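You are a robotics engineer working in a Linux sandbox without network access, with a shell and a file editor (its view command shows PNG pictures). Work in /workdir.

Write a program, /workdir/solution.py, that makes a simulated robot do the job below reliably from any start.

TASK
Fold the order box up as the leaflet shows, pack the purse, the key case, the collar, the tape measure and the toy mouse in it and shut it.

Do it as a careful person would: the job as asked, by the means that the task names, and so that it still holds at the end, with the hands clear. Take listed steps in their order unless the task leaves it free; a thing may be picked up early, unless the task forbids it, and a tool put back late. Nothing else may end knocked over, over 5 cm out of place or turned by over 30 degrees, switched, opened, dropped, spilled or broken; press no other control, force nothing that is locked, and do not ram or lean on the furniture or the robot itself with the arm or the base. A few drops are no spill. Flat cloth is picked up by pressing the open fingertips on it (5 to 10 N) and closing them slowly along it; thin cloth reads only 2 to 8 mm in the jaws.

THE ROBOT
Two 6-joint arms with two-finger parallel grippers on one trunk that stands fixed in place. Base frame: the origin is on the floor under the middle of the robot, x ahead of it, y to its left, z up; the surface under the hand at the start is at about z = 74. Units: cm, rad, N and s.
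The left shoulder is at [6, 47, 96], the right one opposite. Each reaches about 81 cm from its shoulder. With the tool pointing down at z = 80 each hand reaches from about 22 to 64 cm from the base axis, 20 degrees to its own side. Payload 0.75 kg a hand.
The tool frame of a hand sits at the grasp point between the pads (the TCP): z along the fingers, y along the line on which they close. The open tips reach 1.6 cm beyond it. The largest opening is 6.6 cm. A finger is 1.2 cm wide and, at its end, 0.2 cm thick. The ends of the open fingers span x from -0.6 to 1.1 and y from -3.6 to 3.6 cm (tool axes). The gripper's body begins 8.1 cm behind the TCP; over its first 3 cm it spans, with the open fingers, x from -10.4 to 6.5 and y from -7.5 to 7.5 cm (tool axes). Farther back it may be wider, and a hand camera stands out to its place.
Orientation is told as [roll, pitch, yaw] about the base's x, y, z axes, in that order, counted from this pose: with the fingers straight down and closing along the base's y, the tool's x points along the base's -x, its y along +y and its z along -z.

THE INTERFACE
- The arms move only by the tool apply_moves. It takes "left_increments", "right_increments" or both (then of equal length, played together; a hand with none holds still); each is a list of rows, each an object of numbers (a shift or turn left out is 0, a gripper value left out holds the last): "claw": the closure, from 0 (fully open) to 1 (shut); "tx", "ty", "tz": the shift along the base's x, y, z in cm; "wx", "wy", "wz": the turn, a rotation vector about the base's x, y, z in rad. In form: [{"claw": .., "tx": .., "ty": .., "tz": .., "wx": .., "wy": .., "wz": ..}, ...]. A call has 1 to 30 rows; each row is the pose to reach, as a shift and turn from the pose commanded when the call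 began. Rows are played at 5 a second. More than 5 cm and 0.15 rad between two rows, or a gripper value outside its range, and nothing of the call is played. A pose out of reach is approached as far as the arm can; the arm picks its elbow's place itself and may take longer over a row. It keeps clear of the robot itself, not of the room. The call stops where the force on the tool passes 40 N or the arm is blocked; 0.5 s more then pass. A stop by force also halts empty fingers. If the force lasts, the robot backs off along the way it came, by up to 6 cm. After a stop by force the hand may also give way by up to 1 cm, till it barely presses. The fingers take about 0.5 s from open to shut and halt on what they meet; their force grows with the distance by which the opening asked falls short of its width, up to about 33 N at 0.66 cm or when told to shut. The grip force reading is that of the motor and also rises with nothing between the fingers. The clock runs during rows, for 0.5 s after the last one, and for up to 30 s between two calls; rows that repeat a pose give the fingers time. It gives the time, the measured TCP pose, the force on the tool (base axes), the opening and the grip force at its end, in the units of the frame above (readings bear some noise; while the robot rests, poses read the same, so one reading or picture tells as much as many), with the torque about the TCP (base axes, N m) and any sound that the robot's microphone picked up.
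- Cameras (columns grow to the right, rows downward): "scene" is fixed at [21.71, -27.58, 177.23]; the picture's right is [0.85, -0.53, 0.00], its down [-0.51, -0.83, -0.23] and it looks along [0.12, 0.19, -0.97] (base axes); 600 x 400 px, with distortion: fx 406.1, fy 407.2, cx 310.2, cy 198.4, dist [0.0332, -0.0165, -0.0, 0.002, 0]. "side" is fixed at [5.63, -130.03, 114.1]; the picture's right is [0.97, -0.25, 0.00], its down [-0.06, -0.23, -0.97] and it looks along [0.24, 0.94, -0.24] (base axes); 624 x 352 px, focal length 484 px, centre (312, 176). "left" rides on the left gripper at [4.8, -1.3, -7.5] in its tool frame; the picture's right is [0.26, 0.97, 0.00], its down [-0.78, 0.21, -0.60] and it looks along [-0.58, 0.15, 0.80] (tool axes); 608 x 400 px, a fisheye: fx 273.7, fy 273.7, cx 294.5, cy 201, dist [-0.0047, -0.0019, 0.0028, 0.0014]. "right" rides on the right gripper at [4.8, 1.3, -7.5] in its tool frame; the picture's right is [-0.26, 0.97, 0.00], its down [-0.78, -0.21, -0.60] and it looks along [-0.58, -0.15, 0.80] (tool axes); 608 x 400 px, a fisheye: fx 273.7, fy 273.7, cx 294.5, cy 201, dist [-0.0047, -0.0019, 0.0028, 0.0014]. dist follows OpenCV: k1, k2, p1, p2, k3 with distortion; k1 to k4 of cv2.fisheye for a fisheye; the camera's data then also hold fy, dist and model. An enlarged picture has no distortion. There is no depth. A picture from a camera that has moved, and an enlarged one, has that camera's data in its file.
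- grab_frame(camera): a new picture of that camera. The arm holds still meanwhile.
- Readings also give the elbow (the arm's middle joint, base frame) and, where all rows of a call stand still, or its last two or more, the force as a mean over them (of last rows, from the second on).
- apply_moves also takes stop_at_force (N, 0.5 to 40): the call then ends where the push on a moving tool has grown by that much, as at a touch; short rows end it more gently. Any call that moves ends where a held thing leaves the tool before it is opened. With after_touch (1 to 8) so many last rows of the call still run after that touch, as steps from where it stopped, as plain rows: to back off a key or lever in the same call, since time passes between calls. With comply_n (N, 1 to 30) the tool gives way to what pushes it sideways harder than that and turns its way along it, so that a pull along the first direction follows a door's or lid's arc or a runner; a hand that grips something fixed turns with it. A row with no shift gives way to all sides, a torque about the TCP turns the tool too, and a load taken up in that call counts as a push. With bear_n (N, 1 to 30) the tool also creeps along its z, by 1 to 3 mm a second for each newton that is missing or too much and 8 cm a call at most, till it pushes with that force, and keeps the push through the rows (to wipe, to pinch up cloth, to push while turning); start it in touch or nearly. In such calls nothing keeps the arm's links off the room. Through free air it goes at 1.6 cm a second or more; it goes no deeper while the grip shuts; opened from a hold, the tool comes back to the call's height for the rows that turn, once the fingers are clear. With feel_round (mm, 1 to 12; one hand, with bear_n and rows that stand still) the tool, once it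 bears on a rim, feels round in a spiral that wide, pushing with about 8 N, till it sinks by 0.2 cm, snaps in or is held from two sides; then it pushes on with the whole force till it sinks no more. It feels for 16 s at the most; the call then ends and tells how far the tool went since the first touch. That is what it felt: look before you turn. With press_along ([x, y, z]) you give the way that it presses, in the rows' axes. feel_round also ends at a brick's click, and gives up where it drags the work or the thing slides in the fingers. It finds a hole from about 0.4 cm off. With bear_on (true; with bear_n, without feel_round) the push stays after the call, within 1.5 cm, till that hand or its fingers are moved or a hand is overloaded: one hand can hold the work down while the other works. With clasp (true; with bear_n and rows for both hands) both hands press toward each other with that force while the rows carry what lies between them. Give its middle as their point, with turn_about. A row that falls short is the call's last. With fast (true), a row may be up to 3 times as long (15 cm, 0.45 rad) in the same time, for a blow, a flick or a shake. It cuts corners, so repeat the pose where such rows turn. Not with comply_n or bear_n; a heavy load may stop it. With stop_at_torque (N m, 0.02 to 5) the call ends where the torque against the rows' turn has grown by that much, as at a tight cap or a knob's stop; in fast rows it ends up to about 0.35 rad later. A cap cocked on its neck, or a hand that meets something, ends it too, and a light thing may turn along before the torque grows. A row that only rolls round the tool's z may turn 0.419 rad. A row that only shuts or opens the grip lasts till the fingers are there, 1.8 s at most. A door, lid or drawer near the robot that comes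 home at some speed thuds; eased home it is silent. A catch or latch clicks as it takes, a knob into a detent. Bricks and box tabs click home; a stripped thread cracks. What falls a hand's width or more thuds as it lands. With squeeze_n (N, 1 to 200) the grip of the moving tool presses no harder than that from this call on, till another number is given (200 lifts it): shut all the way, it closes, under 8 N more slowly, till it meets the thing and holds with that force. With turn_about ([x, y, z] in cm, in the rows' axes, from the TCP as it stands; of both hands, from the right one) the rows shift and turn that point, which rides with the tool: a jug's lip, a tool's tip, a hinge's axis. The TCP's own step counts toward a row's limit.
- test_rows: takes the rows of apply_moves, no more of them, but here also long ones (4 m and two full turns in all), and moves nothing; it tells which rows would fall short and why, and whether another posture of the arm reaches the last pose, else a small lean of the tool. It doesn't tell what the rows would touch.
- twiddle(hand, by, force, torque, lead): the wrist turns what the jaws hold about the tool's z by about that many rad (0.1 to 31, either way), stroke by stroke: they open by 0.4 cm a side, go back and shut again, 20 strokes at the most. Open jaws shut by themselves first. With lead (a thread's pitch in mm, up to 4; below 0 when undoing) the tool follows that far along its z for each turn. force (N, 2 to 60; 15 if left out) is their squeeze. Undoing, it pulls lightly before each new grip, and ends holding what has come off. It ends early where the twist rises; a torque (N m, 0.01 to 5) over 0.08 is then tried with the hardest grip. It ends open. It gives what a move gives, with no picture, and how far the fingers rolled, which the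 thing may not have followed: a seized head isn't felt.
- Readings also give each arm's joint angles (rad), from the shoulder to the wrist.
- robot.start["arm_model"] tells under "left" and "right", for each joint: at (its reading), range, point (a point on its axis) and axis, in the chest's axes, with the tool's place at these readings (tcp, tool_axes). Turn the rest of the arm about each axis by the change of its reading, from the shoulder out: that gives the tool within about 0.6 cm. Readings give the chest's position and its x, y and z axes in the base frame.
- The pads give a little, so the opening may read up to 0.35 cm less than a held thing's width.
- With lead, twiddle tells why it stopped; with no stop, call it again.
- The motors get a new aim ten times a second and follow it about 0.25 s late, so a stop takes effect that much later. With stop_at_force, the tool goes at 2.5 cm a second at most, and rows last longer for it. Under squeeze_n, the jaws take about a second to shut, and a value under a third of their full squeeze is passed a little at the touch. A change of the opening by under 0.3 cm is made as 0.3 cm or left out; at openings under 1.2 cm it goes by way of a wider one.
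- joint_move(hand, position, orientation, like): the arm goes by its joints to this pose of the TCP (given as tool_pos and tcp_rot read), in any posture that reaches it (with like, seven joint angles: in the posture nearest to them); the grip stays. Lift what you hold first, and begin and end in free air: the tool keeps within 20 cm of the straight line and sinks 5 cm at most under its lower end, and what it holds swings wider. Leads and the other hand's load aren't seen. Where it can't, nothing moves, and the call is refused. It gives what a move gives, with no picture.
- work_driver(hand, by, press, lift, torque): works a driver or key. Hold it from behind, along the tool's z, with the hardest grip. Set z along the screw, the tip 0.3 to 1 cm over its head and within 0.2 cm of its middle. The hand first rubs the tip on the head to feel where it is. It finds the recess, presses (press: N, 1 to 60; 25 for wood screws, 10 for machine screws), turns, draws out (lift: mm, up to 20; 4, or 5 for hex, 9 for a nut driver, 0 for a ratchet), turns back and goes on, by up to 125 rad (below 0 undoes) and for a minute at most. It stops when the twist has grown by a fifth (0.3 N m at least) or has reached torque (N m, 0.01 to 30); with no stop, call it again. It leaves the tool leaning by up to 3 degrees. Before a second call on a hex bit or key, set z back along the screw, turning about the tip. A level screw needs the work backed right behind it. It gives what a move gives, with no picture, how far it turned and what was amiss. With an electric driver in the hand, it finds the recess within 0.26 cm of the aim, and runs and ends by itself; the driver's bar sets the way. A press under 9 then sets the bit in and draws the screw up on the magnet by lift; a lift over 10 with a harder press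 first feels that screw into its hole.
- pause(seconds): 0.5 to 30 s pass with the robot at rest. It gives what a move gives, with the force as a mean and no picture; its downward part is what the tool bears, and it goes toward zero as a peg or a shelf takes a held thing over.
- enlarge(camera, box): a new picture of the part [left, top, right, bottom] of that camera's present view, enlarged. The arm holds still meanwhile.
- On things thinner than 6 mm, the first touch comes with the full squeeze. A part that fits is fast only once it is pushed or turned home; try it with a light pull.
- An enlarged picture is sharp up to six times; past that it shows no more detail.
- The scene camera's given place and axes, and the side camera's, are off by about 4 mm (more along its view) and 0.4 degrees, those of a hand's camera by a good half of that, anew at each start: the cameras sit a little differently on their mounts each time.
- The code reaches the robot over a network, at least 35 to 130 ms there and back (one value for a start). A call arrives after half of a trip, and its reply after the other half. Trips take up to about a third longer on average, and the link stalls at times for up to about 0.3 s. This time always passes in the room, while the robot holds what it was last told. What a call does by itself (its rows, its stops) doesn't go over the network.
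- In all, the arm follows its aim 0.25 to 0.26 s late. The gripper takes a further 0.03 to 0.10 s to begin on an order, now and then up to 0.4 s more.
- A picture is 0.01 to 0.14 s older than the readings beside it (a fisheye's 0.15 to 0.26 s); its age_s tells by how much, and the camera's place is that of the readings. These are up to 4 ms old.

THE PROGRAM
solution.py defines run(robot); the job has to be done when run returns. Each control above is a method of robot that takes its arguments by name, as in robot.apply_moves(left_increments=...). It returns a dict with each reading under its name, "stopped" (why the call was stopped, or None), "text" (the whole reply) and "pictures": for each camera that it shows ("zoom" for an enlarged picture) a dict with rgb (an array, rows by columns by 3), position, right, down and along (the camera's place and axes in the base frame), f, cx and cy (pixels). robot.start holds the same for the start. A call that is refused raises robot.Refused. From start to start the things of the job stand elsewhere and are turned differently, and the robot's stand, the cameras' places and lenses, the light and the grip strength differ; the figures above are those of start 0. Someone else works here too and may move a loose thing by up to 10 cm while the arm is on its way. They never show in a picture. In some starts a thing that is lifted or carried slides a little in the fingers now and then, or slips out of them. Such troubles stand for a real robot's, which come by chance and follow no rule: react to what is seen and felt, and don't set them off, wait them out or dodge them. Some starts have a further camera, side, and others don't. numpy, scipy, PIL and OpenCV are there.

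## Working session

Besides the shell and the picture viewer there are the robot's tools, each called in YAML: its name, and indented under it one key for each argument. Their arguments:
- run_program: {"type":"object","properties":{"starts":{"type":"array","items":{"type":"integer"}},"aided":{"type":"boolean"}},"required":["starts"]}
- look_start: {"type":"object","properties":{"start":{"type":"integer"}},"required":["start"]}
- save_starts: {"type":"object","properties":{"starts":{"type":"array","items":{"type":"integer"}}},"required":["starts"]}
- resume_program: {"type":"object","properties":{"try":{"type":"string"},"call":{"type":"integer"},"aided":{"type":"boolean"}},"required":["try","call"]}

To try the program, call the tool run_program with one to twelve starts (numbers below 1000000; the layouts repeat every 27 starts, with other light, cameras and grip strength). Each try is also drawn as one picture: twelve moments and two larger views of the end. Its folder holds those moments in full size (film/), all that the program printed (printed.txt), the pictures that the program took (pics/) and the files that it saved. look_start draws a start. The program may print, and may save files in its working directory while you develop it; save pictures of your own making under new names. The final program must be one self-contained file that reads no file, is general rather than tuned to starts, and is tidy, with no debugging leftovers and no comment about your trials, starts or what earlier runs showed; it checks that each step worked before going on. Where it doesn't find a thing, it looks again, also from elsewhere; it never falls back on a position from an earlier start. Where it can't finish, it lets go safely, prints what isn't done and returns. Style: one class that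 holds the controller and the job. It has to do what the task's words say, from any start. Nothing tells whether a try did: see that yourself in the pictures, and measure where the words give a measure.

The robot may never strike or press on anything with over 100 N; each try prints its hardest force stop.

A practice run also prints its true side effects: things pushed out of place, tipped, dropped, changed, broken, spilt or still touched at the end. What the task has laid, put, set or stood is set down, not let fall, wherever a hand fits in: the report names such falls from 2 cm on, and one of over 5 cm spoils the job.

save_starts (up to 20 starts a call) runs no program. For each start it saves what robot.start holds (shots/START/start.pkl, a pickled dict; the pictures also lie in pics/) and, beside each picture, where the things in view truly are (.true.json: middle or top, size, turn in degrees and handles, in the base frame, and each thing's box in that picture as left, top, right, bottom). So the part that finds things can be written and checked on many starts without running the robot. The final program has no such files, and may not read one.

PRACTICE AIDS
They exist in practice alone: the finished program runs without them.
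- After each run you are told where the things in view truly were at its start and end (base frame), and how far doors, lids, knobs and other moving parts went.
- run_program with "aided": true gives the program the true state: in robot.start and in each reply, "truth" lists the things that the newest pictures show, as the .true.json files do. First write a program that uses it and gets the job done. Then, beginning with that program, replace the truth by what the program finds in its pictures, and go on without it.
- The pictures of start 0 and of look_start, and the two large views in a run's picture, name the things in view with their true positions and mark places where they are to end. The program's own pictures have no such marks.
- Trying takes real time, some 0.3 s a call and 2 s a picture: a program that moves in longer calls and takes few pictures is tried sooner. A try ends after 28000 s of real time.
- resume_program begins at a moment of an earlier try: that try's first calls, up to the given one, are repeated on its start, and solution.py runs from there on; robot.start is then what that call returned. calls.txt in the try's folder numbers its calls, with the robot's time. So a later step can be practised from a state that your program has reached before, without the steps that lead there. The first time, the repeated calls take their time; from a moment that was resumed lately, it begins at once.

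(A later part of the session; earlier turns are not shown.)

```bash
cd /workdir; ls; ls dev | head -80; wc -l src/*; cat dev/mk.sh dev/final.sh
```

```text
__pycache__
dev
k.pkl
pics
runs
shots
solution.py
src
start0
__pycache__
after.py
before.py
blank.png
col.py
devbase.py
dry.py
dry2.py
dry3.py
dry4.py
e1.py
e10.py
e11.py
e12.py
e13.py
e14.py
e15.py
e16.py
e17.py
e18.py
e19.py
e2.py
e20.py
e21.py
e22.py
e23.py
e24.py
e25.py
e26.py
e27.py
e28.py
e29.py
e3.py
e30.py
e31.py
e32.py
e33.py
e34.py
e35.py
e36.py
e4.py
e5.py
e6.py
e7.py
e8.py
e9.py
final.py
final.sh
final_093.py
fit0.py
fit1.py
fit2.py
kin.py
kin2.py
kinc.py
lay.py
lib.py
lib0.py
lib1.py
m0.png
m1.png
m2.png
mk.sh
mont.py
mouse_set.pkl
ref.txt
same.py
set74.py
src_074
src_086
src_087
src_090
src_092
src_093
util.py
v.png
x1.py
x2.py
x3.py
x4.py
  200 src/00_head.py
  273 src/10_arms.py
  317 src/20_sight.py
  244 src/25_goods.py
  359 src/30_fold.py
  190 src/40_job.py
    3 src/90_tail.py
 1586 total
#!/bin/bash
cd /workdir; cat src/[0-8]*.py dev/devbase.py dev/$1.py > solution.py; python3 -m py_compile solution.py
#!/bin/bash
cd /workdir; cat src/*.py | grep -v '#D$' > ${1:-solution.py}; python3 -m py_compile ${1:-solution.py}
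```

```bash
cd /workdir; cat src/30_fold.py
```

```text
    # ---------------------------------------------------------------- folding

    def stance(self, side, toward, tilt=0., lean=0., skew=0., bulge=1):
        """Tool axes for a pair of fingers, and which of them stands on the given side (box axes).

        tilt lowers that finger, lean lays the hand over toward the second direction, skew turns it
        about the upright; the hand's bulge points that way too (1) or the other way (-1).
        """
        tilt, lean, skew = np.radians([tilt, lean, skew])
        side, toward = self.along(*side), self.along(*toward)
        out, over = side * np.cos(skew) + toward * np.sin(skew), toward * np.cos(skew) - side * np.sin(skew)
        back = (UP * np.cos(tilt) + out * np.sin(tilt)) * np.cos(lean) + over * np.sin(lean)
        tool = axes(-back, out * np.cos(tilt) - UP * np.sin(tilt))
        return (tool, 1) if tool[:, 0] @ toward * bulge < 0 else (tool * [-1, -1, 1], -1)

    def leaning(self, hand, point, lean):
        """Tool axes of a hand that leans toward its shoulder, its bulge on the upper side."""
        home = unit((self.arms[hand].point[1] - point) * [1, 1, 0])
        tool = axes(-UP * np.cos(np.radians(lean)) - home * np.sin(np.radians(lean)), np.cross(UP, home))
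        return tool if tool[:, 0] @ home > 0 else tool * [-1, -1, 1]

    def shift_blank(self, place):
        """Slides the blank to a place, a fingertip of each hand pressing on it."""
        def choose(hand, v, best):
            leans = sorted(range(0, 45, 5), key=lambda lean: abs(lean - best))
            for u, lean in itertools.product((np.clip(32 - self.at(0, v)[0], 0, 6), -7), leans):
                spots[hand], tools[hand] = (u, v), self.leaning(hand, self.at(u, v), lean)
                if all(self.reaches(hand, self.at(u, v, 0, box), tools[hand]) for box in (self.box, place)):
                    return
            raise Trouble(f'the {hand} hand does not reach the box')

        spots, tools = {}, {}
        choose('left', 1.5 if self.standing else 11 if self.folds['inner wall'] else 16.5, 25)
        choose('right', -18, 10)
        self.play({hand: self.flight(hand, self.at(*spots[hand], 7), tools[hand], 0) for hand in HANDS})
        self.play({hand: self.line(hand, [self.at(*spots[hand], 1.2)], step=2.5) for hand in HANDS})
        level = dict.fromkeys(HANDS, .3)
        for _ in range(2):      # a fingertip that sinks below its aim has not yet met the card
            self.play({hand: self.line(hand, [(self.at(*spots[hand], level[hand]), None, None, -9 * UP)], step=.4)
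                       for hand in HANDS})
            level = {hand: min(level[hand], self.tip(hand)[2] - self.table) for hand in HANDS}
            print('  level', np.array(list(level.values())), end='')  #D
        travel = {hand: self.at(*spots[hand], 0, place) - self.at(*spots[hand]) for hand in HANDS}
        count = int(max(map(np.linalg.norm, travel.values())) / .8) + 1
        between = [self.box + (place - self.box) * share for share in np.arange(1, count + 1) / count]
        push = {hand: 4 * unit(travel[hand]) - 9 * UP for hand in HANDS}
        self.play({hand: [self.line(hand, [(self.at(*spots[hand], level[hand], box), None, None, push[hand])])[-1]
                          for box in between] for hand in HANDS}, rest=1)
        self.play({hand: self.line(hand, [(self.at(*spots[hand], z, place), None, None, FREE) for z in (.8, 8)])
                   for hand in HANDS})

    def touch_down(self, hand, point, newtons, finger=0):
        """Sets a fingertip on a surface near this point and presses so hard; gives the point of touch."""
        self.move(hand, point + .9 * UP, finger=finger, step=3)
        self.move(hand, point + .1 * UP, (point, None, None, -newtons * UP), finger=finger, step=.45)
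        return np.r_[point[:2], self.tip(hand, finger)[2]]

    def insist(self, hand, point, direction, finger=0, most=22):
        """Pushes harder along a direction till the fingertip has come as far as this point."""
        push = max(self.arms[hand].push @ direction, 0)
        for _ in range(5):
            short = (point - self.tip(hand, finger)) @ direction
            if short < .12 or push >= most:
                break
            push = min(push + 2 + 7 * short, most)
            self.move(hand, (point, None, None, push * direction), finger=finger, rest=1)

    def hold(self, hand, v, lean, opening, newtons):
        """Presses the base panel on the table, leaning toward the hand's own side."""
        if self.holder == hand:
            return
        self.park(*HANDS)
        tool, _ = self.stance((1, 0), (0, 1 if hand == 'left' else -1), lean=lean)
        spot = self.at(0, v, CARD + .1 + .6 * np.sin(np.radians(lean)))
        self.fly(hand, spot + 8.5 * tool[:, 2] / tool[2, 2], tool, opening)
        self.touch_down(hand, spot, newtons)
        self.holder = hand

    def crack(self, edge, side, width, toward, bulge, roll, span, bite, hand='right'):
        """Starts a flat panel's crease; gives a picture of it, unless the fingers have felt its edge to the end.

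        One fingertip pins the card behind the crease, the other bites on the cut edge, and the hand rolls
        over the first.  A short first stroke leaves the edge a little off the table for a better bite.
        """
        def tool(tilt):
            return self.stance(side, toward, tilt, 0, 0, bulge)[0]

        def roll_to(*tilts, opening=None, rest=0):
            arm.opening = self.width(hand)
            pivot = np.r_[self.tip(hand, -outer)[:2], spot[2] + CARD]
            self.move(hand, *((pivot, tool(tilt), opening, press) for tilt in tilts), finger=-outer, step=9, rest=rest)
            log.append(self.width(hand))  #D

        def twist():
            return np.cross(out, UP) @ self.reply[hand + '_torque']

        arm, out, outer = self.arms[hand], self.along(*side), self.stance(side, toward, 0, 0, 0, bulge)[1]
        spot, press = self.at(*edge, .1) + .4 * out, -22 * UP - 2 * out
        self.fly(hand, spot + 6 * UP - out, tool(3.4), min(OPEN, width + span), outer)
        self.touch_down(hand, spot, 13, outer)
        self.move(hand, (spot - .6 * out, None, None, -14 * UP - 4 * out), finger=outer, step=.3)
        log = [self.tip(hand, outer)[2] - self.table]  #D
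        spot, level = self.tip(hand, outer) + .15 * UP, 2.4
        self.move(hand, (spot, None, None, press), (spot, tool(2.9)), finger=outer)
        lost_to_friction = np.clip(24 - np.linalg.norm(self.reply[hand + '_ft_force']), 0, 8)
        press = press - lost_to_friction * UP
        self.move(hand, (spot, None, None, press), (spot, tool(level)), finger=outer)
        first = twist()
        twists = [first]  #D
        while level > -.5 and twist() > max(first - .4, -.35):      # till the inner fingertip takes the load
            level -= .3
            self.move(hand, (spot, tool(level)), finger=outer)
            twists.append(twist())  #D
        log += [level, -press[2], self.width(hand)]  #D
        self.grip(hand, width - .1, 8)
        roll_to(level - .8, level - 1.6)
        roll_to(level - 1.6, opening=min(OPEN, self.width(hand) + .45), rest=3)
        roll_to(level - .7, level + .2)
        self.grip(hand, width - .3, bite)
        log.append(self.width(hand))  #D
        roll_to(*(level - np.array([.5, 1.2, 2, 3, 4])))
        roll_to(*np.linspace(-4.5, -13, 7))
        roll_to(*np.linspace(-15, -roll, 9), rest=6)
        print('  crack', bite, np.round(log, 2), 'g', self.reply[hand + '_grip_force'], 'F', np.linalg.norm(self.reply[hand + '_ft_force']).round(), np.round(twists, 1))  #D
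        pivot, held = self.tip(hand, -outer), self.reply[hand + '_grip_force'] > 1
        self.move(hand, (pivot, None, min(OPEN, arm.opening + .5), FREE), (pivot + .8 * UP, None, OPEN),
                  pivot + 7 * UP - 6 * out, finger=-outer)
        self.grip(hand, OPEN, 200)
        return None if held else self.snap(hand)

    def fold_over(self, name, hinge, side, toward, width, angle, dwell, lean, tilt=3., slide=0., hand='right'):
        """Hooks a started panel by its edge and lays it over, so that it stays standing; gives a picture of it."""
        def ray(degrees):
            return out * np.cos(np.radians(degrees)) + UP * np.sin(np.radians(degrees))

        tool, finger = self.stance(side, toward, tilt, lean)
        hinge, out, over = self.at(*hinge, .1 + .6 * np.sin(np.radians(lean))), self.along(*side), self.along(*toward)
        now, reach = self.folds[name], width - 1.2
        below = hinge + width * ray(now) - min(1.5, width * ray(now)[2] - .1) * UP
        self.fly(hand, np.r_[(below + 1.2 * out)[:2], hinge[2] + 8], tool, OPEN, finger)
        self.move(hand, below + 1.2 * out + 1.4 * UP, finger=finger, step=3)
        self.move(hand, below + 1.2 * out, below + .2 * out, below - .6 * out + .4 * UP,
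                  *(hinge + width * ray(degrees) - .8 * out - 1.2 * UP
                    for degrees in (30, 45, 60) if degrees > now + 12),
                  *[(hinge + reach * ray(80) + slide * over, None, 2.5)] * int(now < 60),
                  *((hinge + reach * ray(degrees) + slide * over, None, 2.5) for degrees in np.linspace(100, angle, 3)),
                  finger=finger, step=.9)
        self.insist(hand, hinge + reach * ray(angle) + slide * over, ray(angle + 90), finger)
        d=self.tip(hand,finger)-hinge; print('  tip angle',round(np.degrees(np.arctan2(d[2],d@out))),'r',round(np.hypot(d[2],d@out),1),'push',np.linalg.norm(self.arms[hand].push).round())  #D
        self.see('  over', hinge, half=9)  #D
        self.wait(dwell)
        back = (reach, angle - 25), (reach, .62 * angle), (width + 1.5, .6 * angle)
        self.move(hand, *((hinge + radius * ray(degrees) + slide * over, None, None, FREE) for radius, degrees in back),
                  (hinge + 12 * UP + slide * over, None, OPEN), finger=finger, step=1.2, rest=2)
        return self.snap(hand)

    def fold_ear(self, name, hand, lean):
        """Sweeps an ear round with the outer fingertip, low down, then squeezes it toward its wall; gives a picture."""
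        def spot(beyond, inside):
            return self.at((9.1 - inside) * su, (8.25 + beyond) * sv, 1.7)

        def arc(radius, degrees):
            return spot(radius * np.cos(np.radians(degrees)), radius * np.sin(np.radians(degrees)))

        su, sv, now = 1 if 'far' in name else -1, 1 if 'front' in name else -1, round(self.folds[name])
        tilted, outer = self.stance((su, 0), (0, sv), 4, lean)
        tool = self.stance((su, 0), (0, sv), 0, lean)[0]
        self.fly(hand, arc(5.2, now - 30) + 7 * UP, tilted, OPEN, outer)
        self.move(hand, arc(5.2, now - 30), finger=outer)
        self.move(hand, *(arc(4.5, degrees) for degrees in np.linspace(now, 100, 6)),
                  (spot(-.6, 2.5), tool, 2.), spot(1.1, 2.5), finger=outer, step=.9)
        self.move(hand, (spot(1.1, -1.8), None, 6.3), (spot(-1.5, -1.5), None, 5.8), (spot(-2.5, -.3), None, 3.8),
                  (spot(-3.4, 0), None, 2.2), finger=outer, step=.9)
        self.see('  squeezed', spot(0, 0), half=9)  #D
        self.wait(3)
        self.move(hand, (spot(-2.5, -.2), None, 3.8), (spot(-1.5, -.4), None, 4.8), (spot(1.5, -1), None, 5.4),
                  spot(2.5, -1), spot(4, -1) + 6 * UP, (spot(5, -.5) + 10 * UP, None, OPEN),
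                  finger=outer, step=1.2, rest=2)
        return self.snap(hand)

    def raise_front(self, hand='left'):
        """Hooks the inner wall's edge and lifts the front wall against the ears, which sets its crease."""
        def arc(radius, degrees):
            return self.at(0, 8.45 + radius * np.cos(np.radians(degrees)), radius * np.sin(np.radians(degrees)))

        tool, outer = self.stance((0, 1), (-1, 0), 30, 0, 0, -1)
        self.fly(hand, self.at(0, 20.6, 7), tool, OPEN, outer)
        self.move(hand, self.at(0, 20.6, 1.5), finger=outer, step=3)
        self.move(hand, self.at(0, 20.6, .4), self.at(0, 18.2, .5), arc(9.7, 15),
                  *(arc(9.6, degrees) for degrees in (30, 45, 60, 75, 90, 102)), finger=outer, step=.9)
        self.see('  up', self.at(0, 8, 4), half=11)  #D
        self.wait(2)
        self.move(hand, arc(9.6, 75), arc(10.5, 55), arc(14, 48), finger=outer, step=2)
        self.see('  free', self.at(0, 10, 4), half=11)  #D

    def astride(self, v, z, tilt, opening, newtons=0.):
        """A stop for the inner one of two fingers on either side of the front wall."""
        tool, _ = self.stance((0, 1), (-1, 0), tilt, np.interp(tilt, (12, 45), (14, 0)), 0, -1)
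        return self.at(0, v, z), tool, opening, -newtons * UP

    def roll_front(self, hand='left'):
        """Rolls the inner wall over the ears with one finger while the other backs the wall."""
        stop, inner = self.astride, -self.stance((0, 1), (-1, 0), 0, 0, 0, -1)[1]
        self.fly(hand, *stop(17.5, 8, 45, 4)[:3], inner)
        # Of the two creases at the top, the outer one has to give first, so the push begins close to them.
        self.move(hand, self.at(0, 13, 7.7), self.at(0, 8.5, 7.9), finger=inner, step=.9)
        self.see('  up', self.at(0, 8, 4), half=11); self.show(hand,'  ',inner)  #D
        self.move(hand, self.at(0, 6.8, 7.3), finger=inner, step=.4)
        self.see('  a', self.at(0, 8, 4), half=11); self.show(hand,'  ',inner)  #D
        self.move(hand, stop(6.2, 6.2, 42, 3.6, 3), finger=inner, step=.4)
        self.see('  b', self.at(0, 8, 4), half=11); self.show(hand,'  ',inner)  #D
        self.move(hand, stop(6.5, 5, 25, 2.6, 6), finger=inner, step=.4)
        self.see('  c', self.at(0, 8, 4), half=11); self.show(hand,'  ',inner)  #D
        self.move(hand, stop(4.4, 4.2, 8, 4.3, 2), finger=inner, step=.5)
        self.see('  d', self.at(0, 8, 4), half=11); self.show(hand,'  ',inner)  #D
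        self.move(hand, stop(5, 2.6, 3, 3.7, 4),
                  stop(6, 1.5, 0, 2.6, 4), stop(6.2, .5, 0, 2.4, 8), finger=inner, step=.5, rest=1)
        self.see('  low', self.at(0, 8, 4), half=11); self.show(hand,'  ',inner)  #D
        # The tabs have to ride over the base, so the finger pushes at the very foot and lifts a little.
        self.move(hand, stop(6.2, .5, 0, 2.4), stop(7, .65, 0, 1.55), stop(7.9, .9, 0, .6),
                  finger=inner, step=.3, rest=2)

    def straddle_front(self, hand='left'):
        """Comes down over the rolled front wall with a finger on either side."""
        stop, inner = self.astride, -self.stance((0, 1), (-1, 0), 0, 0, 0, -1)[1]
        self.fly(hand, *stop(5.5, 9, 0, 4.8)[:3], inner)
        self.move(hand, stop(5.5, 1.8, 0, 4.8), stop(7.9, 1.6, 0, .6), finger=inner, step=.9, rest=2)

    def seat_front(self, hand='left'):
        """Pinches the wall, wipes the tabs down into their slots with a light grip and presses them home."""
        self.grip(hand, 0, 200)
        self.see('  pinched', self.at(0, 8, 4), half=11); self.show(hand)  #D
        self.grip(hand, 0, 6)
        self.move(hand, (self.tip(hand) - .4 * UP, None, None, -18 * UP), step=.2, rest=3)
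        self.see('  wiped', self.at(0, 8, 4), half=11); self.show(hand)  #D
        self.grip(hand, 3, 200)
        self.move(hand, (self.at(0, 8.2, 1), None, None, FREE), self.at(0, 8.2, 8))
        top, tool = self.at(0, 8.2, 5.5), self.stance((1, 0), (0, 1), lean=5)[0]
        self.fly(hand, top + 2.5 * UP, tool, 0)
        self.touch_down(hand, top, 20)
        self.see('  seated', self.at(0, 8, 4), half=11)  #D
        self.move(hand, (top + UP, None, None, FREE), (top + 7 * UP, None, OPEN), rest=2)
        return self.snap(hand)

    def swung(self, degrees, length=1., height=0.):
        """A length along a panel that has swung up from the back by so many degrees, and a height over it."""
        c, s = np.cos(np.radians(degrees)), np.sin(np.radians(degrees))
        return self.along(0, height * s - length * c, length * s + height * c)

    def lift_lid(self, hand='right'):
        """Lifts the lid by its near wing, which swivels between the pads; the pull bends the back wall's crease."""
        def stop(degrees, length=14.8, height=3., opening=None, pull=0.):
            normal = self.along(-1, 0) + self.swung(degrees, 0, .22)
            fingers = self.swung(.2 * degrees, 0, -1)
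            tool = axes(fingers - unit(normal) * (fingers @ unit(normal)), normal)
            return hinge + self.swung(degrees, length, height), tool, opening, self.swung(degrees, pull, .6 * pull)

        hinge = self.at(-8.15, -8.45)
        self.fly(hand, *stop(0, height=9, opening=5)[:3])
        self.move(hand, stop(0))
        self.grip(hand, 0, 12, 2)
        self.move(hand, *(stop(degrees, pull=3.5) for degrees in range(8, 65, 8)))
        self.see('  lifted', self.at(0, -18, 6), half=18, both=1); self.show(hand)  #D
        self.wait(3)
        self.move(hand, *(stop(degrees) for degrees in (54, 44, 34, 26)), rest=1)
        self.see('  lowered', self.at(0, -18, 6), half=18, both=1); self.show(hand)  #D
        self.move(hand, stop(26, opening=4), stop(32, 15, 10, 4), step=2.5)
        self.grip(hand, OPEN, 200)
        return self.snap(hand)

    def push_lid(self, wall, lid, length, lean, push=0.):
        """A stop for the closed fingers on the lid's outside, at these angles of the back wall and the lid."""
        point = self.at(0, -8.45) + self.swung(wall, 5.55) + self.swung(wall + lid, length, -.45)
        return point, self.stance((1, 0), (0, -1), lean=lean)[0], 0, self.swung(wall + lid, 0, push)

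    def raise_lid(self, hand='right'):
        """Goes under the lid and pushes the back wall upright."""
        self.fly(hand, self.at(0, -33, 14), self.stance((1, 0), (0, -1), lean=45)[0], 0)
        self.move(hand, self.at(0, -32, 3), self.at(0, -26.3, 3), step=2.5)
        self.see('  under', self.at(0, -18, 6), half=18, both=1)  #D
        self.move(hand, *(self.push_lid(wall, lid, 13 + wall / 100, 45) for wall, lid in
                          ((20, 0), (35, 2), (50, 4), (65, 6), (80, 8), (92, 12))), step=2)
        self.see('  up', self.at(0, -10, 10), half=18, both=1)  #D
        self.wait(8)
        self.move(hand, self.push_lid(75, 5, 14, 45), self.push_lid(50, 0, 16, 45), (self.at(0, -31, 18), None, OPEN),
                  step=2.5, rest=2)
        return self.snap(hand)

    def shut(self):
        """The right hand swings the lid over and spans its crease; the left tucks the flap in and presses it home."""
        def tool(tilt):
            return self.stance((0, -1), (-1, 0), tilt, 5, 0, -1)[0]

        def span(lid, push, gap=0.):
            foot, start, ray = self.at(0, -8.65 - gap, 4.1), hinge + self.swung(90 + lid, 0, -.15), self.swung(90 + lid)
            ahead = (start - foot) @ ray
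            point = start + ray * (np.sqrt(ahead ** 2 + OPEN ** 2 - (start - foot) @ (start - foot)) - ahead)
            return point, tool(np.degrees(np.arcsin((point - foot)[2] / OPEN))), OPEN, self.swung(90 + lid, 0, push)

        def flap(lid, bend, off=.25, push=0.):
            point = hinge + self.swung(90 + lid, 16.1) + self.swung(90 + lid + bend, 2.3, -off)
            return point, tool(-40), 0, self.swung(90 + lid + bend, 0, push)

        P = self.at(0, 0, 6)  #D
        hinge, top = self.at(0, -8.45, 5.55), self.at(0, 8.1, 5.9)
        front = -self.stance((0, -1), (-1, 0), 0, 0, 0, -1)[1]
        self.park(*HANDS)
        self.fly('left', top + 4 * UP, self.stance((1, 0), (0, 1), lean=40)[0], 0)
        self.touch_down('left', top, 12)
        self.fly('right', self.at(0, -33, 16), tool(45), 0)
        self.move('right', self.at(0, -30, 5), step=3)
        self.move('right', *(self.push_lid(wall, lid, 13 + wall / 100, 45)[0] for wall, lid in
                             ((25, 0), (35, 2), (50, 4), (65, 6), (80, 8), (91, 12))), finger=front, step=1.6)
        self.see('  up', P, half=14)  #D
        self.move('right', (self.push_lid(90, 18, 11, 45)[0], None, OPEN), self.push_lid(90, 25, 7, 45)[0],
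                  finger=front, step=1)
        self.see('  slid', P, half=14)  #D
        self.move('right', span(38, 3, 1.6), span(53, 3), finger=front, step=.5)
        self.see('  spanned', P, half=14)  #D
        self.move('left', (top + self.along(0, .4, .6), None, None, FREE), self.at(0, 14, 11), step=2.5)
        self.fly('left', self.at(0, 13, 13), tool(-40), 0)
        self.move('right', span(60, 3), span(66, 3), finger=front, step=.4)
        self.see('  left off', P, half=14); self.show('right','',front)  #D
        self.move('left', flap(66, 62, 1.5), flap(66, 72), step=1)
        for lid, bend in ((67, 88), (69, 102), (74, 104), (80, 100)):
            self.play({'left': self.line('left', [flap(lid, bend, push=3)], step=.4),
                       'right': self.line('right', [span(lid, 3)], front, step=.12)}, rest=1)
            self.see(f'  tuck {lid} {bend}', P, half=11); self.show('left'); self.show('right','',front)  #D
        self.move('left', (self.at(0, 9, 7.5), None, None, FREE), self.at(0, 9, 10), (self.at(0, 6.5, 9.5), tool(-25)))
        self.see('  in', P, half=11)  #D
        home = self.at(0, 6.5, 5.6)
        self.play({'left': self.line('left', [self.at(0, 6.5, 6), (home, None, None, -2 * UP)], step=.4),
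                   'right': self.line('right', [span(85, 2)], front, step=.1)})
        self.insist('left', home, -UP, most=10)
        self.see('  pressed', P, half=11, both=1); self.show('left')  #D
        self.wait(10)
        self.move('right', (self.aim('right') + self.along(0, -1, 1), None, None, FREE), self.at(0, -11, 15), step=1.5)
        self.see('  right off', P, half=11, both=1)  #D
        self.move('left', (self.at(0, 6.5, 6.5), None, None, FREE), self.at(0, 9, 14), step=1)

    def press_lid(self, hand='left'):
        """Presses a lid home that stands ajar."""
        self.fly(hand, self.at(0, 5, 13), self.stance((1, 0), (0, 1), lean=20)[0], 0)
        self.move(hand, self.at(0, 6.5, 8), self.at(0, 6.5, 6), (self.at(0, 6.5, 5.6), None, None, -2 * UP), step=.4)
        self.insist(hand, self.at(0, 6.5, 5.6), -UP, most=10)
        self.wait(15)
        self.move(hand, (self.at(0, 6.5, 6.5), None, None, FREE), self.at(0, 9, 14), step=1)

    def lid_is_down(self, hand='left'):
        """Looks at the front: the bright lid has to begin right at the top of the duller wall."""
        self.fly(hand, self.at(0, 17, 12), self.stance((1, 0), (0, 1), lean=25, bulge=-1)[0], OPEN, rest=2)
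        cam, grid = self.snap(hand), plan(2.5, (-4, 2.4), (4.1, 10.1))
        self.park(hand)
        colours = sample(cam.image, project(cam, self.at(grid[..., 0], grid[..., 1], 5.7)))
        light = np.percentile(colours[..., 1], 75, axis=0)
        bright = light > .75 * light.max()
        edge = grid[0, bright, 1].max()
        print('  lid', (100 * light / self.white[hand][1]).round().astype(int), edge)  #D
        return light.max() > .6 * self.white[hand][1] and 7.4 < edge < 9.9 and bright[grid[0, :, 1] < edge].all()
```

```bash
cd /workdir; cat src/40_job.py src/90_tail.py; cat dev/x8.py dev/x7.py dev/devbase.py
```

```text
    # ---------------------------------------------------------------- the job

    def attempt(self, action, names, expected, settings, slack=0):
        """Does an action; then finds the box afresh, and from the action's picture how these panels stand."""
        try:
            cam = action()
        except Trouble as trouble:
            self.recover(trouble)
            cam, slack = self.overhead(self.at(0, -7), 30), 0
            settings = [setting for setting in settings if not 0 < setting[0] < 30]     # too slight to see from above
        self.folds.update(zip(names, expected))
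        self.look()
        if cam:
            self.judge(cam, names, settings, slack)
        return self.folds[names[0]]

    def bend(self, name, action, expected, least, angles, slack=0):
        """Repeats an action till the panel stands at so many degrees at least."""
        for _ in range(9):
            if self.attempt(action, [name], [expected], [[angle] for angle in angles], slack) >= least:
                return
        raise Trouble(f'the {name} does not fold')

    def place(self, x, y, degrees=0., within=.7):
        """Slides the box till it lies at a place."""
        place = np.array([x, y, np.radians(degrees)])
        for attempt in range(9):
            if np.abs((self.box - place) * [1, 1, 22]).max() < within + min(.2 * attempt, .7):
                return
            self.park(*HANDS)
            try:
                self.shift_blank(place + (place - self.box) * [0, 0, .35])      # it turns less than the fingers
                self.box = place
            except Trouble as trouble:
                self.recover(trouble)
            self.look()
        raise Trouble('the box does not slide to its place')

    def prepare(self):
        for hand in HANDS:
            self.synchronise(hand)
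        self.park(*HANDS)
        for hand in HANDS:
            self.survey(hand)
        for hand in HANDS:
            self.sound(hand)
        self.calibrate()
        self.look()
        self.map_table()

    def clear_room(self, names=GOODS):
        """Puts these goods out of the way of the folding, and any that no longer lie where they were left."""
        for _ in range(4):
            names = [name for name in GOODS if name in names or not self.still_near(name, 1.5)]
            names.sort(key=lambda name: -self.goods[name][1])
            print('  room', names)  #D
            if not sum(self.bring(name, into_box=False) for name in names):
                break
            names = ()
        self.look()

    def start_crease(self, name):
        def action():
            self.place(*place)
            return self.crack(*how, next(bites))

        near, far, bites = min(45., self.leaflet - 16.5), min(40.5, self.leaflet - 17.2), itertools.cycle((10, 8, 13))
        place, *how = {'inner wall': ((36.7, -15.3, 7), (-2.2, 19.69), (0, 1), 5.39, (1, 0), 1, 39, .72),
                       'near wall': ((near, -13), (-14.53, -4), (-1, 0), 5.43, (0, -1), -1, 33, .8),
                       'near wing': ((near, -13, 0, 1.6), (-13.45, -23), (-1, 0), 4.65, (0, -1), -1, 31, 1.1),
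                       'far wall': ((far, -13), (14.53, -5), (1, 0), 5.43, (0, -1), -1, 31, .8),
                       'far wing': ((far, -13, 0, 1.6), (13.45, -23), (1, 0), 4.65, (0, -1), -1, 30, 1.1),
                       'flap': ((far, -8.2), (0, -34.7), (0, -1), 4.6, (1, 0), 1, 30, 1.1)}[name]
        self.bend(name, action, 13, 5 if name == 'inner wall' else 7, range(0, 31), slack=3)

    def start_creases(self):
        for name in ('inner wall', 'near wall', 'near wing', 'far wall', 'far wing', 'flap'):
            self.start_crease(name)

    def stand(self, name, hold, expected, least, *how, **options):
        def action():
            if next(tries) and self.folds[name] < 20:       # the fingertip has not got under its edge
                self.folds[name] = 0
                self.start_crease(name)
                self.place(x, y)
            self.hold('left', *hold)
            return self.fold_over(name, *how, **options)

        (x, y, _), tries = self.box, itertools.count()
        self.bend(name, action, expected, least, range(0, 120))

    def raise_sides(self):
        self.clear_room(names=())
        self.place(min(40.5, self.leaflet - 17.2), -8.2)
        hold = (5, 28, 4, 18)
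        self.stand('near wall', hold, 89, 80, (-9.1, -2), (-1, 0), (0, -1), 5.43, 150, 18, lean=6, tilt=8, slide=4)
        self.stand('far wall', hold, 90, 80, (9.1, -3), (1, 0), (0, -1), 5.43, 145, 18, lean=16, slide=2)

    def turn_ear(self, name, hand, lean):
        def action():
            self.hold(*(('left', 5, 28, 4, 18) if hand == 'right' else ('right', -3.6, 35, 0, 18)))
            return self.fold_ear(name, hand, lean)

        self.folds[name] = -28
        self.bend(name, action, 88, 70, range(-60, 120, 2))

    def turn_ears(self):
        self.turn_ear('far back ear', 'right', 18)
        self.turn_ear('near back ear', 'right', 18)
        self.turn_ear('near front ear', 'left', 20)
        self.turn_ear('far front ear', 'left', 30)

    def lock_front(self):
        def action():
            self.hold('right', -3.6, 35, 0, 18)
            if self.folds['front wall'] < 30:
                self.raise_front()
            self.roll_front() if self.folds['front wall'] < 80 else self.straddle_front()
            return self.seat_front()

        locked, self.clicks = (90, 88, 92), 0
        for _ in range(5):
            self.clear_room(names=())
            standing = self.attempt(action, ('front wall', 'wall top', 'inner wall'), locked,
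                                    [(0, 0, 11), (48, 0, 13), (50, 52, 61), locked]) > 80
            print('  clicks',self.clicks)  #D
            if standing and self.clicks >= 2:
                self.standing = True
                return
        raise Trouble('the front wall does not lock')

    def ready_lid(self):
        self.clear_room(names=())
        self.place(38.8, 4.8)
        hold = (-15.5, 35, 5, 21)
        self.stand('near wing', hold, 95, 86, (-8.8, -24), (-1, 0), (0, -1), 4.65, 161, 5, lean=16)
        self.stand('far wing', hold, 97, 86, (8.8, -24), (1, 0), (0, -1), 4.65, 160, 5, lean=16)
        self.stand('flap', hold, 65, 45, (2, -30.1), (0, -1), (1, 0), 4.6, 118, 3, lean=5, tilt=20)
        self.park(*HANDS)

    def raise_back(self):
        def lift():
            self.hold('left', -1, 28, 4.5, 18)
            return self.lift_lid()

        def push():
            self.hold('left', -1, 28, 4.5, 18)
            return self.raise_lid()

        self.bend('back wall', lift, 18, 10, range(0, 60))
        self.bend('back wall', push, 34, 24, range(0, 70))

    def pack(self):
        for name in [*GOODS, *GOODS]:       # the second round finds them all in place
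            self.bring(name, into_box=True)

    def close(self):
        names, covered = ('back wall', 'lid', 'flap'), False
        for _ in range(4):
            try:
                self.press_lid() if covered else self.shut()
            except Trouble as trouble:
                self.recover(trouble)
            self.park(*HANDS)
            cam = self.overhead(self.at(0, -7), 30)
            covered = not any(self.spot(cam, name, self.goods[name][:2], 6) for name in ('tape measure', 'purse'))
            self.folds.update(zip(names, (90, 90, 90)))
            if not covered:
                self.judge(cam, names, [(wall, lid, 70) for wall in range(24, 67, 6) for lid in range(6, 49, 6)])
            self.look()
            if covered and self.lid_is_down():
                return
        raise Trouble('the lid does not shut')

    def work(self):
        steps = [('measure the arms', self.prepare), ('make room', self.clear_room),
                 ('start the creases', self.start_creases), ('raise the sides', self.raise_sides),
                 ('turn the ears in', self.turn_ears), ('lock the front wall', self.lock_front),
                 ('fold the wings and the flap', self.ready_lid), ('raise the back', self.raise_back),
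                 ('pack the goods', self.pack), ('shut the lid', self.close)]
        for done, (_, step) in enumerate(steps):
            try:
                step()
            except (Trouble, self.robot.Refused) as trouble:
                print(f'Stopped, as {trouble}. Still to do: {", ".join(what for what, _ in steps[done:])}.')
                with contextlib.suppress(Trouble, self.robot.Refused):
                    self.let_go()
                return
        print('The box is folded, packed and shut.')


def run(robot):
    BoxJob(robot).work()
import contextlib
def run(robot):
    with open('log.txt','w',buffering=1) as f, contextlib.redirect_stdout(f):
        j=fresh(robot); j.cheat=0
        stages(j,last='turn_ears')
        j.verbose=1; j.only=('front wall','top','inner')
        stages(j,'lock_front','lock_front')
import contextlib
def run(robot):
    with open('log.txt','w',buffering=1) as f, contextlib.redirect_stdout(f):
        j=fresh(robot); j.cheat=0
        stages(j)

import pickle
np.set_printoptions(precision=2, suppress=True, linewidth=170)
class Counting:
    """robot proxy that counts calls and keeps the truth"""
    def __init__(s, robot, n=0, truth=None):
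        s._r=robot; s.n=n; s.truth=truth or {}; s.start=robot.start; s.Refused=robot.Refused; s._note(robot.start)
    def _note(s,r):
        for t in r.get('truth',[]): s.truth[t['name']]=dict(t,n=s.n)
    def __getattr__(s,k):
        f=getattr(s._r,k)
        def call(**kw):
            r=f(**kw); s.n+=1; s._note(r)
            if k=='apply_moves':
                odd=[l for l in r['text'].split('\n') if l and not l.startswith(('left_','right_','chest','time','stops so far','left joints','right joints'))]
                if odd: print('NOTE',s.n,odd)
            return r
        return call
class Dev(BoxJob):
    carrying=False
    def save(s,tag):
        st={k:v for k,v in vars(s).items() if k not in('robot','reply')}
        pickle.dump((st,s.robot.n,s.robot.truth),open(f'st_{tag}.pkl','wb')); print('SAVED',tag,'call',s.robot.n,'t',s.reply['time'])
    @classmethod
    def load(c,robot,run,tag):
        st,n,truth=pickle.load(open(f'/workdir/runs/{run}/st_{tag}.pkl','rb'))
        s=c.__new__(c); s.__dict__.update(st); s.robot=Counting(robot,n,truth); s.reply=robot.start
        for h,a in s.arms.items():
            if not hasattr(a,'last'): s.settle(h)
            if not hasattr(a,'lost'): a.lost=False
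            if not hasattr(a,'parked'): a.parked=False
        for k,v in dict(folds=dict.fromkeys(PANELS,0.),holder=None,standing=False,leaflet=60.).items(): s.__dict__.setdefault(k,v)
        return s
    def tf(s):
        return ' '.join(''.join(w[0] for w in k[10:].split()).upper()+str(round(v['now']))+('?' if v.get('n',0)<s.robot.n-1 else '') for k,v in sorted(s.robot.truth.items(),key=lambda kv:kv[0].split()[-1]) if 'now' in v and abs(v['now'])>1.5 and (not getattr(s,'only',0) or any(w in k for w in s.only)))
    def see(s,tag='',P=None,cam='side',half=16,both=0):
        if both:
            s.overhead(s.at(0,-8,5),22)
        c=s.__dict__.get('side') if cam=='side' else None
        P=s.at(0,0,2) if P is None else P
        if c is None: s.overhead(P,half)
        else:
            size=np.array(c.image.shape[1::-1],float); h=size*min(.5,c.fx*half/np.linalg.norm(P-c.position)/size[1])
            m=np.clip(project(c,P),h,size-h); s.robot.enlarge(camera='side',box=np.r_[m-h,m+h].round().astype(int).tolist())
        t=s.robot.truth.get('order box',{})
        print(tag,t.get('centre'),round(t.get('yaw',0)%360-180),t.get('tilt'),s.tf(),s.wall())
    def wall(s):
        T=s.robot.truth; l=T.get('order box lid')
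        if not l or l.get('n',0)<s.robot.n-1: return ''
        d=(np.array(l['centre'])-T['order box']['centre'])@turn(np.radians(T['order box']['yaw']-180)*UP); B=np.radians(l['now'])
        return 'A%.0f'%np.degrees(np.arctan2(d[2],-d[1]-8.45)-np.arctan2(8.05*np.sin(B),5.55+8.05*np.cos(B)))
    def true_pose(s):
        if getattr(s,'dry',0): return
        s.overhead(s.at(0,-10),28); T=s.robot.truth; c=np.array(T['order box']['centre'][:2]); d=c-T['order box lid']['centre'][:2] if abs(T['order box back wall']['now'])<3 else None
        yaw=np.radians(T['order box']['yaw']%360-180) if d is None else np.arctan2(-d[0],d[1]); b=s.box; s.box=np.r_[c,yaw]; print('true pose',s.box*[1,1,57.3],'off',(s.box-b)*[1,1,57.3],s.tf())
    def peek(s,h,tag,edge,outer):
        if getattr(s,'dry',0) or not getattr(s,'verbose',0): return
        s.overhead(s.at(*edge),9); o,i=s.local(s.tip(h,outer)),s.local(s.tip(h,-outer)); k=int(abs(edge[1])>15 and abs(edge[0])<9)
        n={(1,0):['left side'],(-1,0):['right side'],(1,1):['left lid wing'],(-1,1):['right lid wing']}[(np.sign(edge[0]),int(edge[1]<-15))] if not k else ['wall top','inner wall'] if edge[1]>0 else ['lid flap']
        print(f'  {tag:6s}',[s.robot.truth['order box '+m]['now'] for m in n],f'O {o[k]:.2f} {o[2]:.2f} I {i[k]:.2f} {i[2]:.2f} w {s.reply[h+"_grip_width"]:.2f} g {s.reply[h+"_grip_force"]:.1f} F {np.linalg.norm(s.reply[h+"_ft_force"]):.0f}')
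    def show(s,h,tag='',finger=0):
        print(tag,h[0],'tip',s.local(s.tip(h,finger)),'err',s.local(s.tip(h,finger))-s.local(s.aim(h,finger)),'F',np.array(s.reply[h+'_ft_force']),'w',s.reply[h+'_grip_width'],s.reply.get(h+'_grip_force'))
def fresh(robot):
    j=Dev(Counting(robot))
    if 'side' in robot.start['pictures']: j.side=j.camera(robot.start['pictures']['side'])
    return j
SHORT={'inner wall':'inner wall','wall top':'wall top','front wall':'front wall','back wall':'back wall','lid':'lid','flap':'lid flap'}
for _a,_b in (('far','left'),('near','right')): SHORT.update({_a+' wall':_b+' side',_a+' front ear':_b+' front ear',_a+' back ear':_b+' back ear',_a+' wing':_b+' lid wing'})
def _look(s):
    BoxJob.look(s); T=s.robot.truth; t=T.get('order box')
    s.__dict__.setdefault('looks',0); s.looks+=1
    if not t: print('look',s.robot.n,s.box*[1,1,57.3],s.quality[:2],{k:round(v) for k,v in s.seen.items() if abs(v)>2}); return
    e=s.box[:2]-t['centre'][:2]; s.__dict__.setdefault('gauge',e)
    ab=lambda k:''.join(w[0] for w in k.split()).upper()+('g' if 'wing' in k else '')
    out=[]
    for k,n in SHORT.items():
        v=T.get('order box '+n,{}); now=v.get('now',0)
        if (abs(now)>2 or s.folds[k]) and not (s.__dict__.setdefault('told',{}).get(k,(99,))[0]-now)**2<4: out.append(f"{ab(k)}{now:.0f}{'?' if v.get('n',0)<s.robot.n else ''}/{s.seen[k]:.0f}"); s.told[k]=(now,)
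    print(f'look {s.robot.n} t{s.reply["time"]:.0f}',s.box*[1,1,57.3],'err',e-s.gauge,f'{(np.degrees(s.box[2])-t["yaw"])%360-180:.1f} q{s.quality[1]}/{s.quality[0]}',*out)
Dev.look=_look
_see=Dev.see; Dev.see=lambda s,*a,**k:_see(s,*a,**k) if getattr(s,'verbose',0) else None
_show=Dev.show; Dev.show=lambda s,*a,**k:_show(s,*a,**k) if getattr(s,'verbose',0) else None
STAGES=('prepare','clear_room','start_creases','raise_sides','turn_ears','lock_front','ready_lid','raise_back','pack','close')
def stages(j,first='prepare',last='close'):
    for k in STAGES[STAGES.index(first):STAGES.index(last)+1]:
        print('==',k)
        try: getattr(j,k)()
        except Trouble as e: print('FAILED',k,e); return
        j.save(k)
def _snap(s,hand):
    c=BoxJob.snap(s,hand); c.truth={k:s.robot.truth['order box '+n]['now'] for k,n in SHORT.items() if s.robot.truth.get('order box '+n,{}).get('n')==s.robot.n}; return c
Dev.snap=_snap
def _judge(s,cam,names,settings,slack=0):
    before=dict(s.folds); BoxJob.judge(s,cam,names,settings,slack); tr=getattr(cam,'truth',{})
    s.__dict__.setdefault('judged',0); s.judged+=1
    c=SimpleNamespace(**{**vars(cam),'image':cam.image.round().astype(np.uint8)})
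    pickle.dump((c,s.box,s.table,before,names,list(settings),s.white),open(f'jd_{s.judged:02d}.pkl','wb'))
    print('JUDGE',s.judged,names[0],'est',[s.folds[k] for k in names],'true',[tr.get(k) for k in names])
    if getattr(s,'cheat',0) and any(k in tr for k in names):
        s.folds.update(zip(names,min(settings,key=lambda x:sum(abs(a-tr[k]) for a,k in zip(x,names) if k in tr))))
    s.save(f'j{s.judged}')
Dev.judge=_judge; Dev.merge=0; Dev.clicks=0
def _watch(s,name,way,tag):
    if not getattr(s,'verbose',0): return
    s.wait(.6); s.snap(way.hand); s.see(tag,way.tip,half=5); t=s.robot.truth[name]
    print('   ',tag,'true',t['centre'],t.get('yaw'),'est',s.goods[name],'tip',s.tip(way.hand),'aim',way.tip,'w',s.width(way.hand))
Dev.watch=_watch
```

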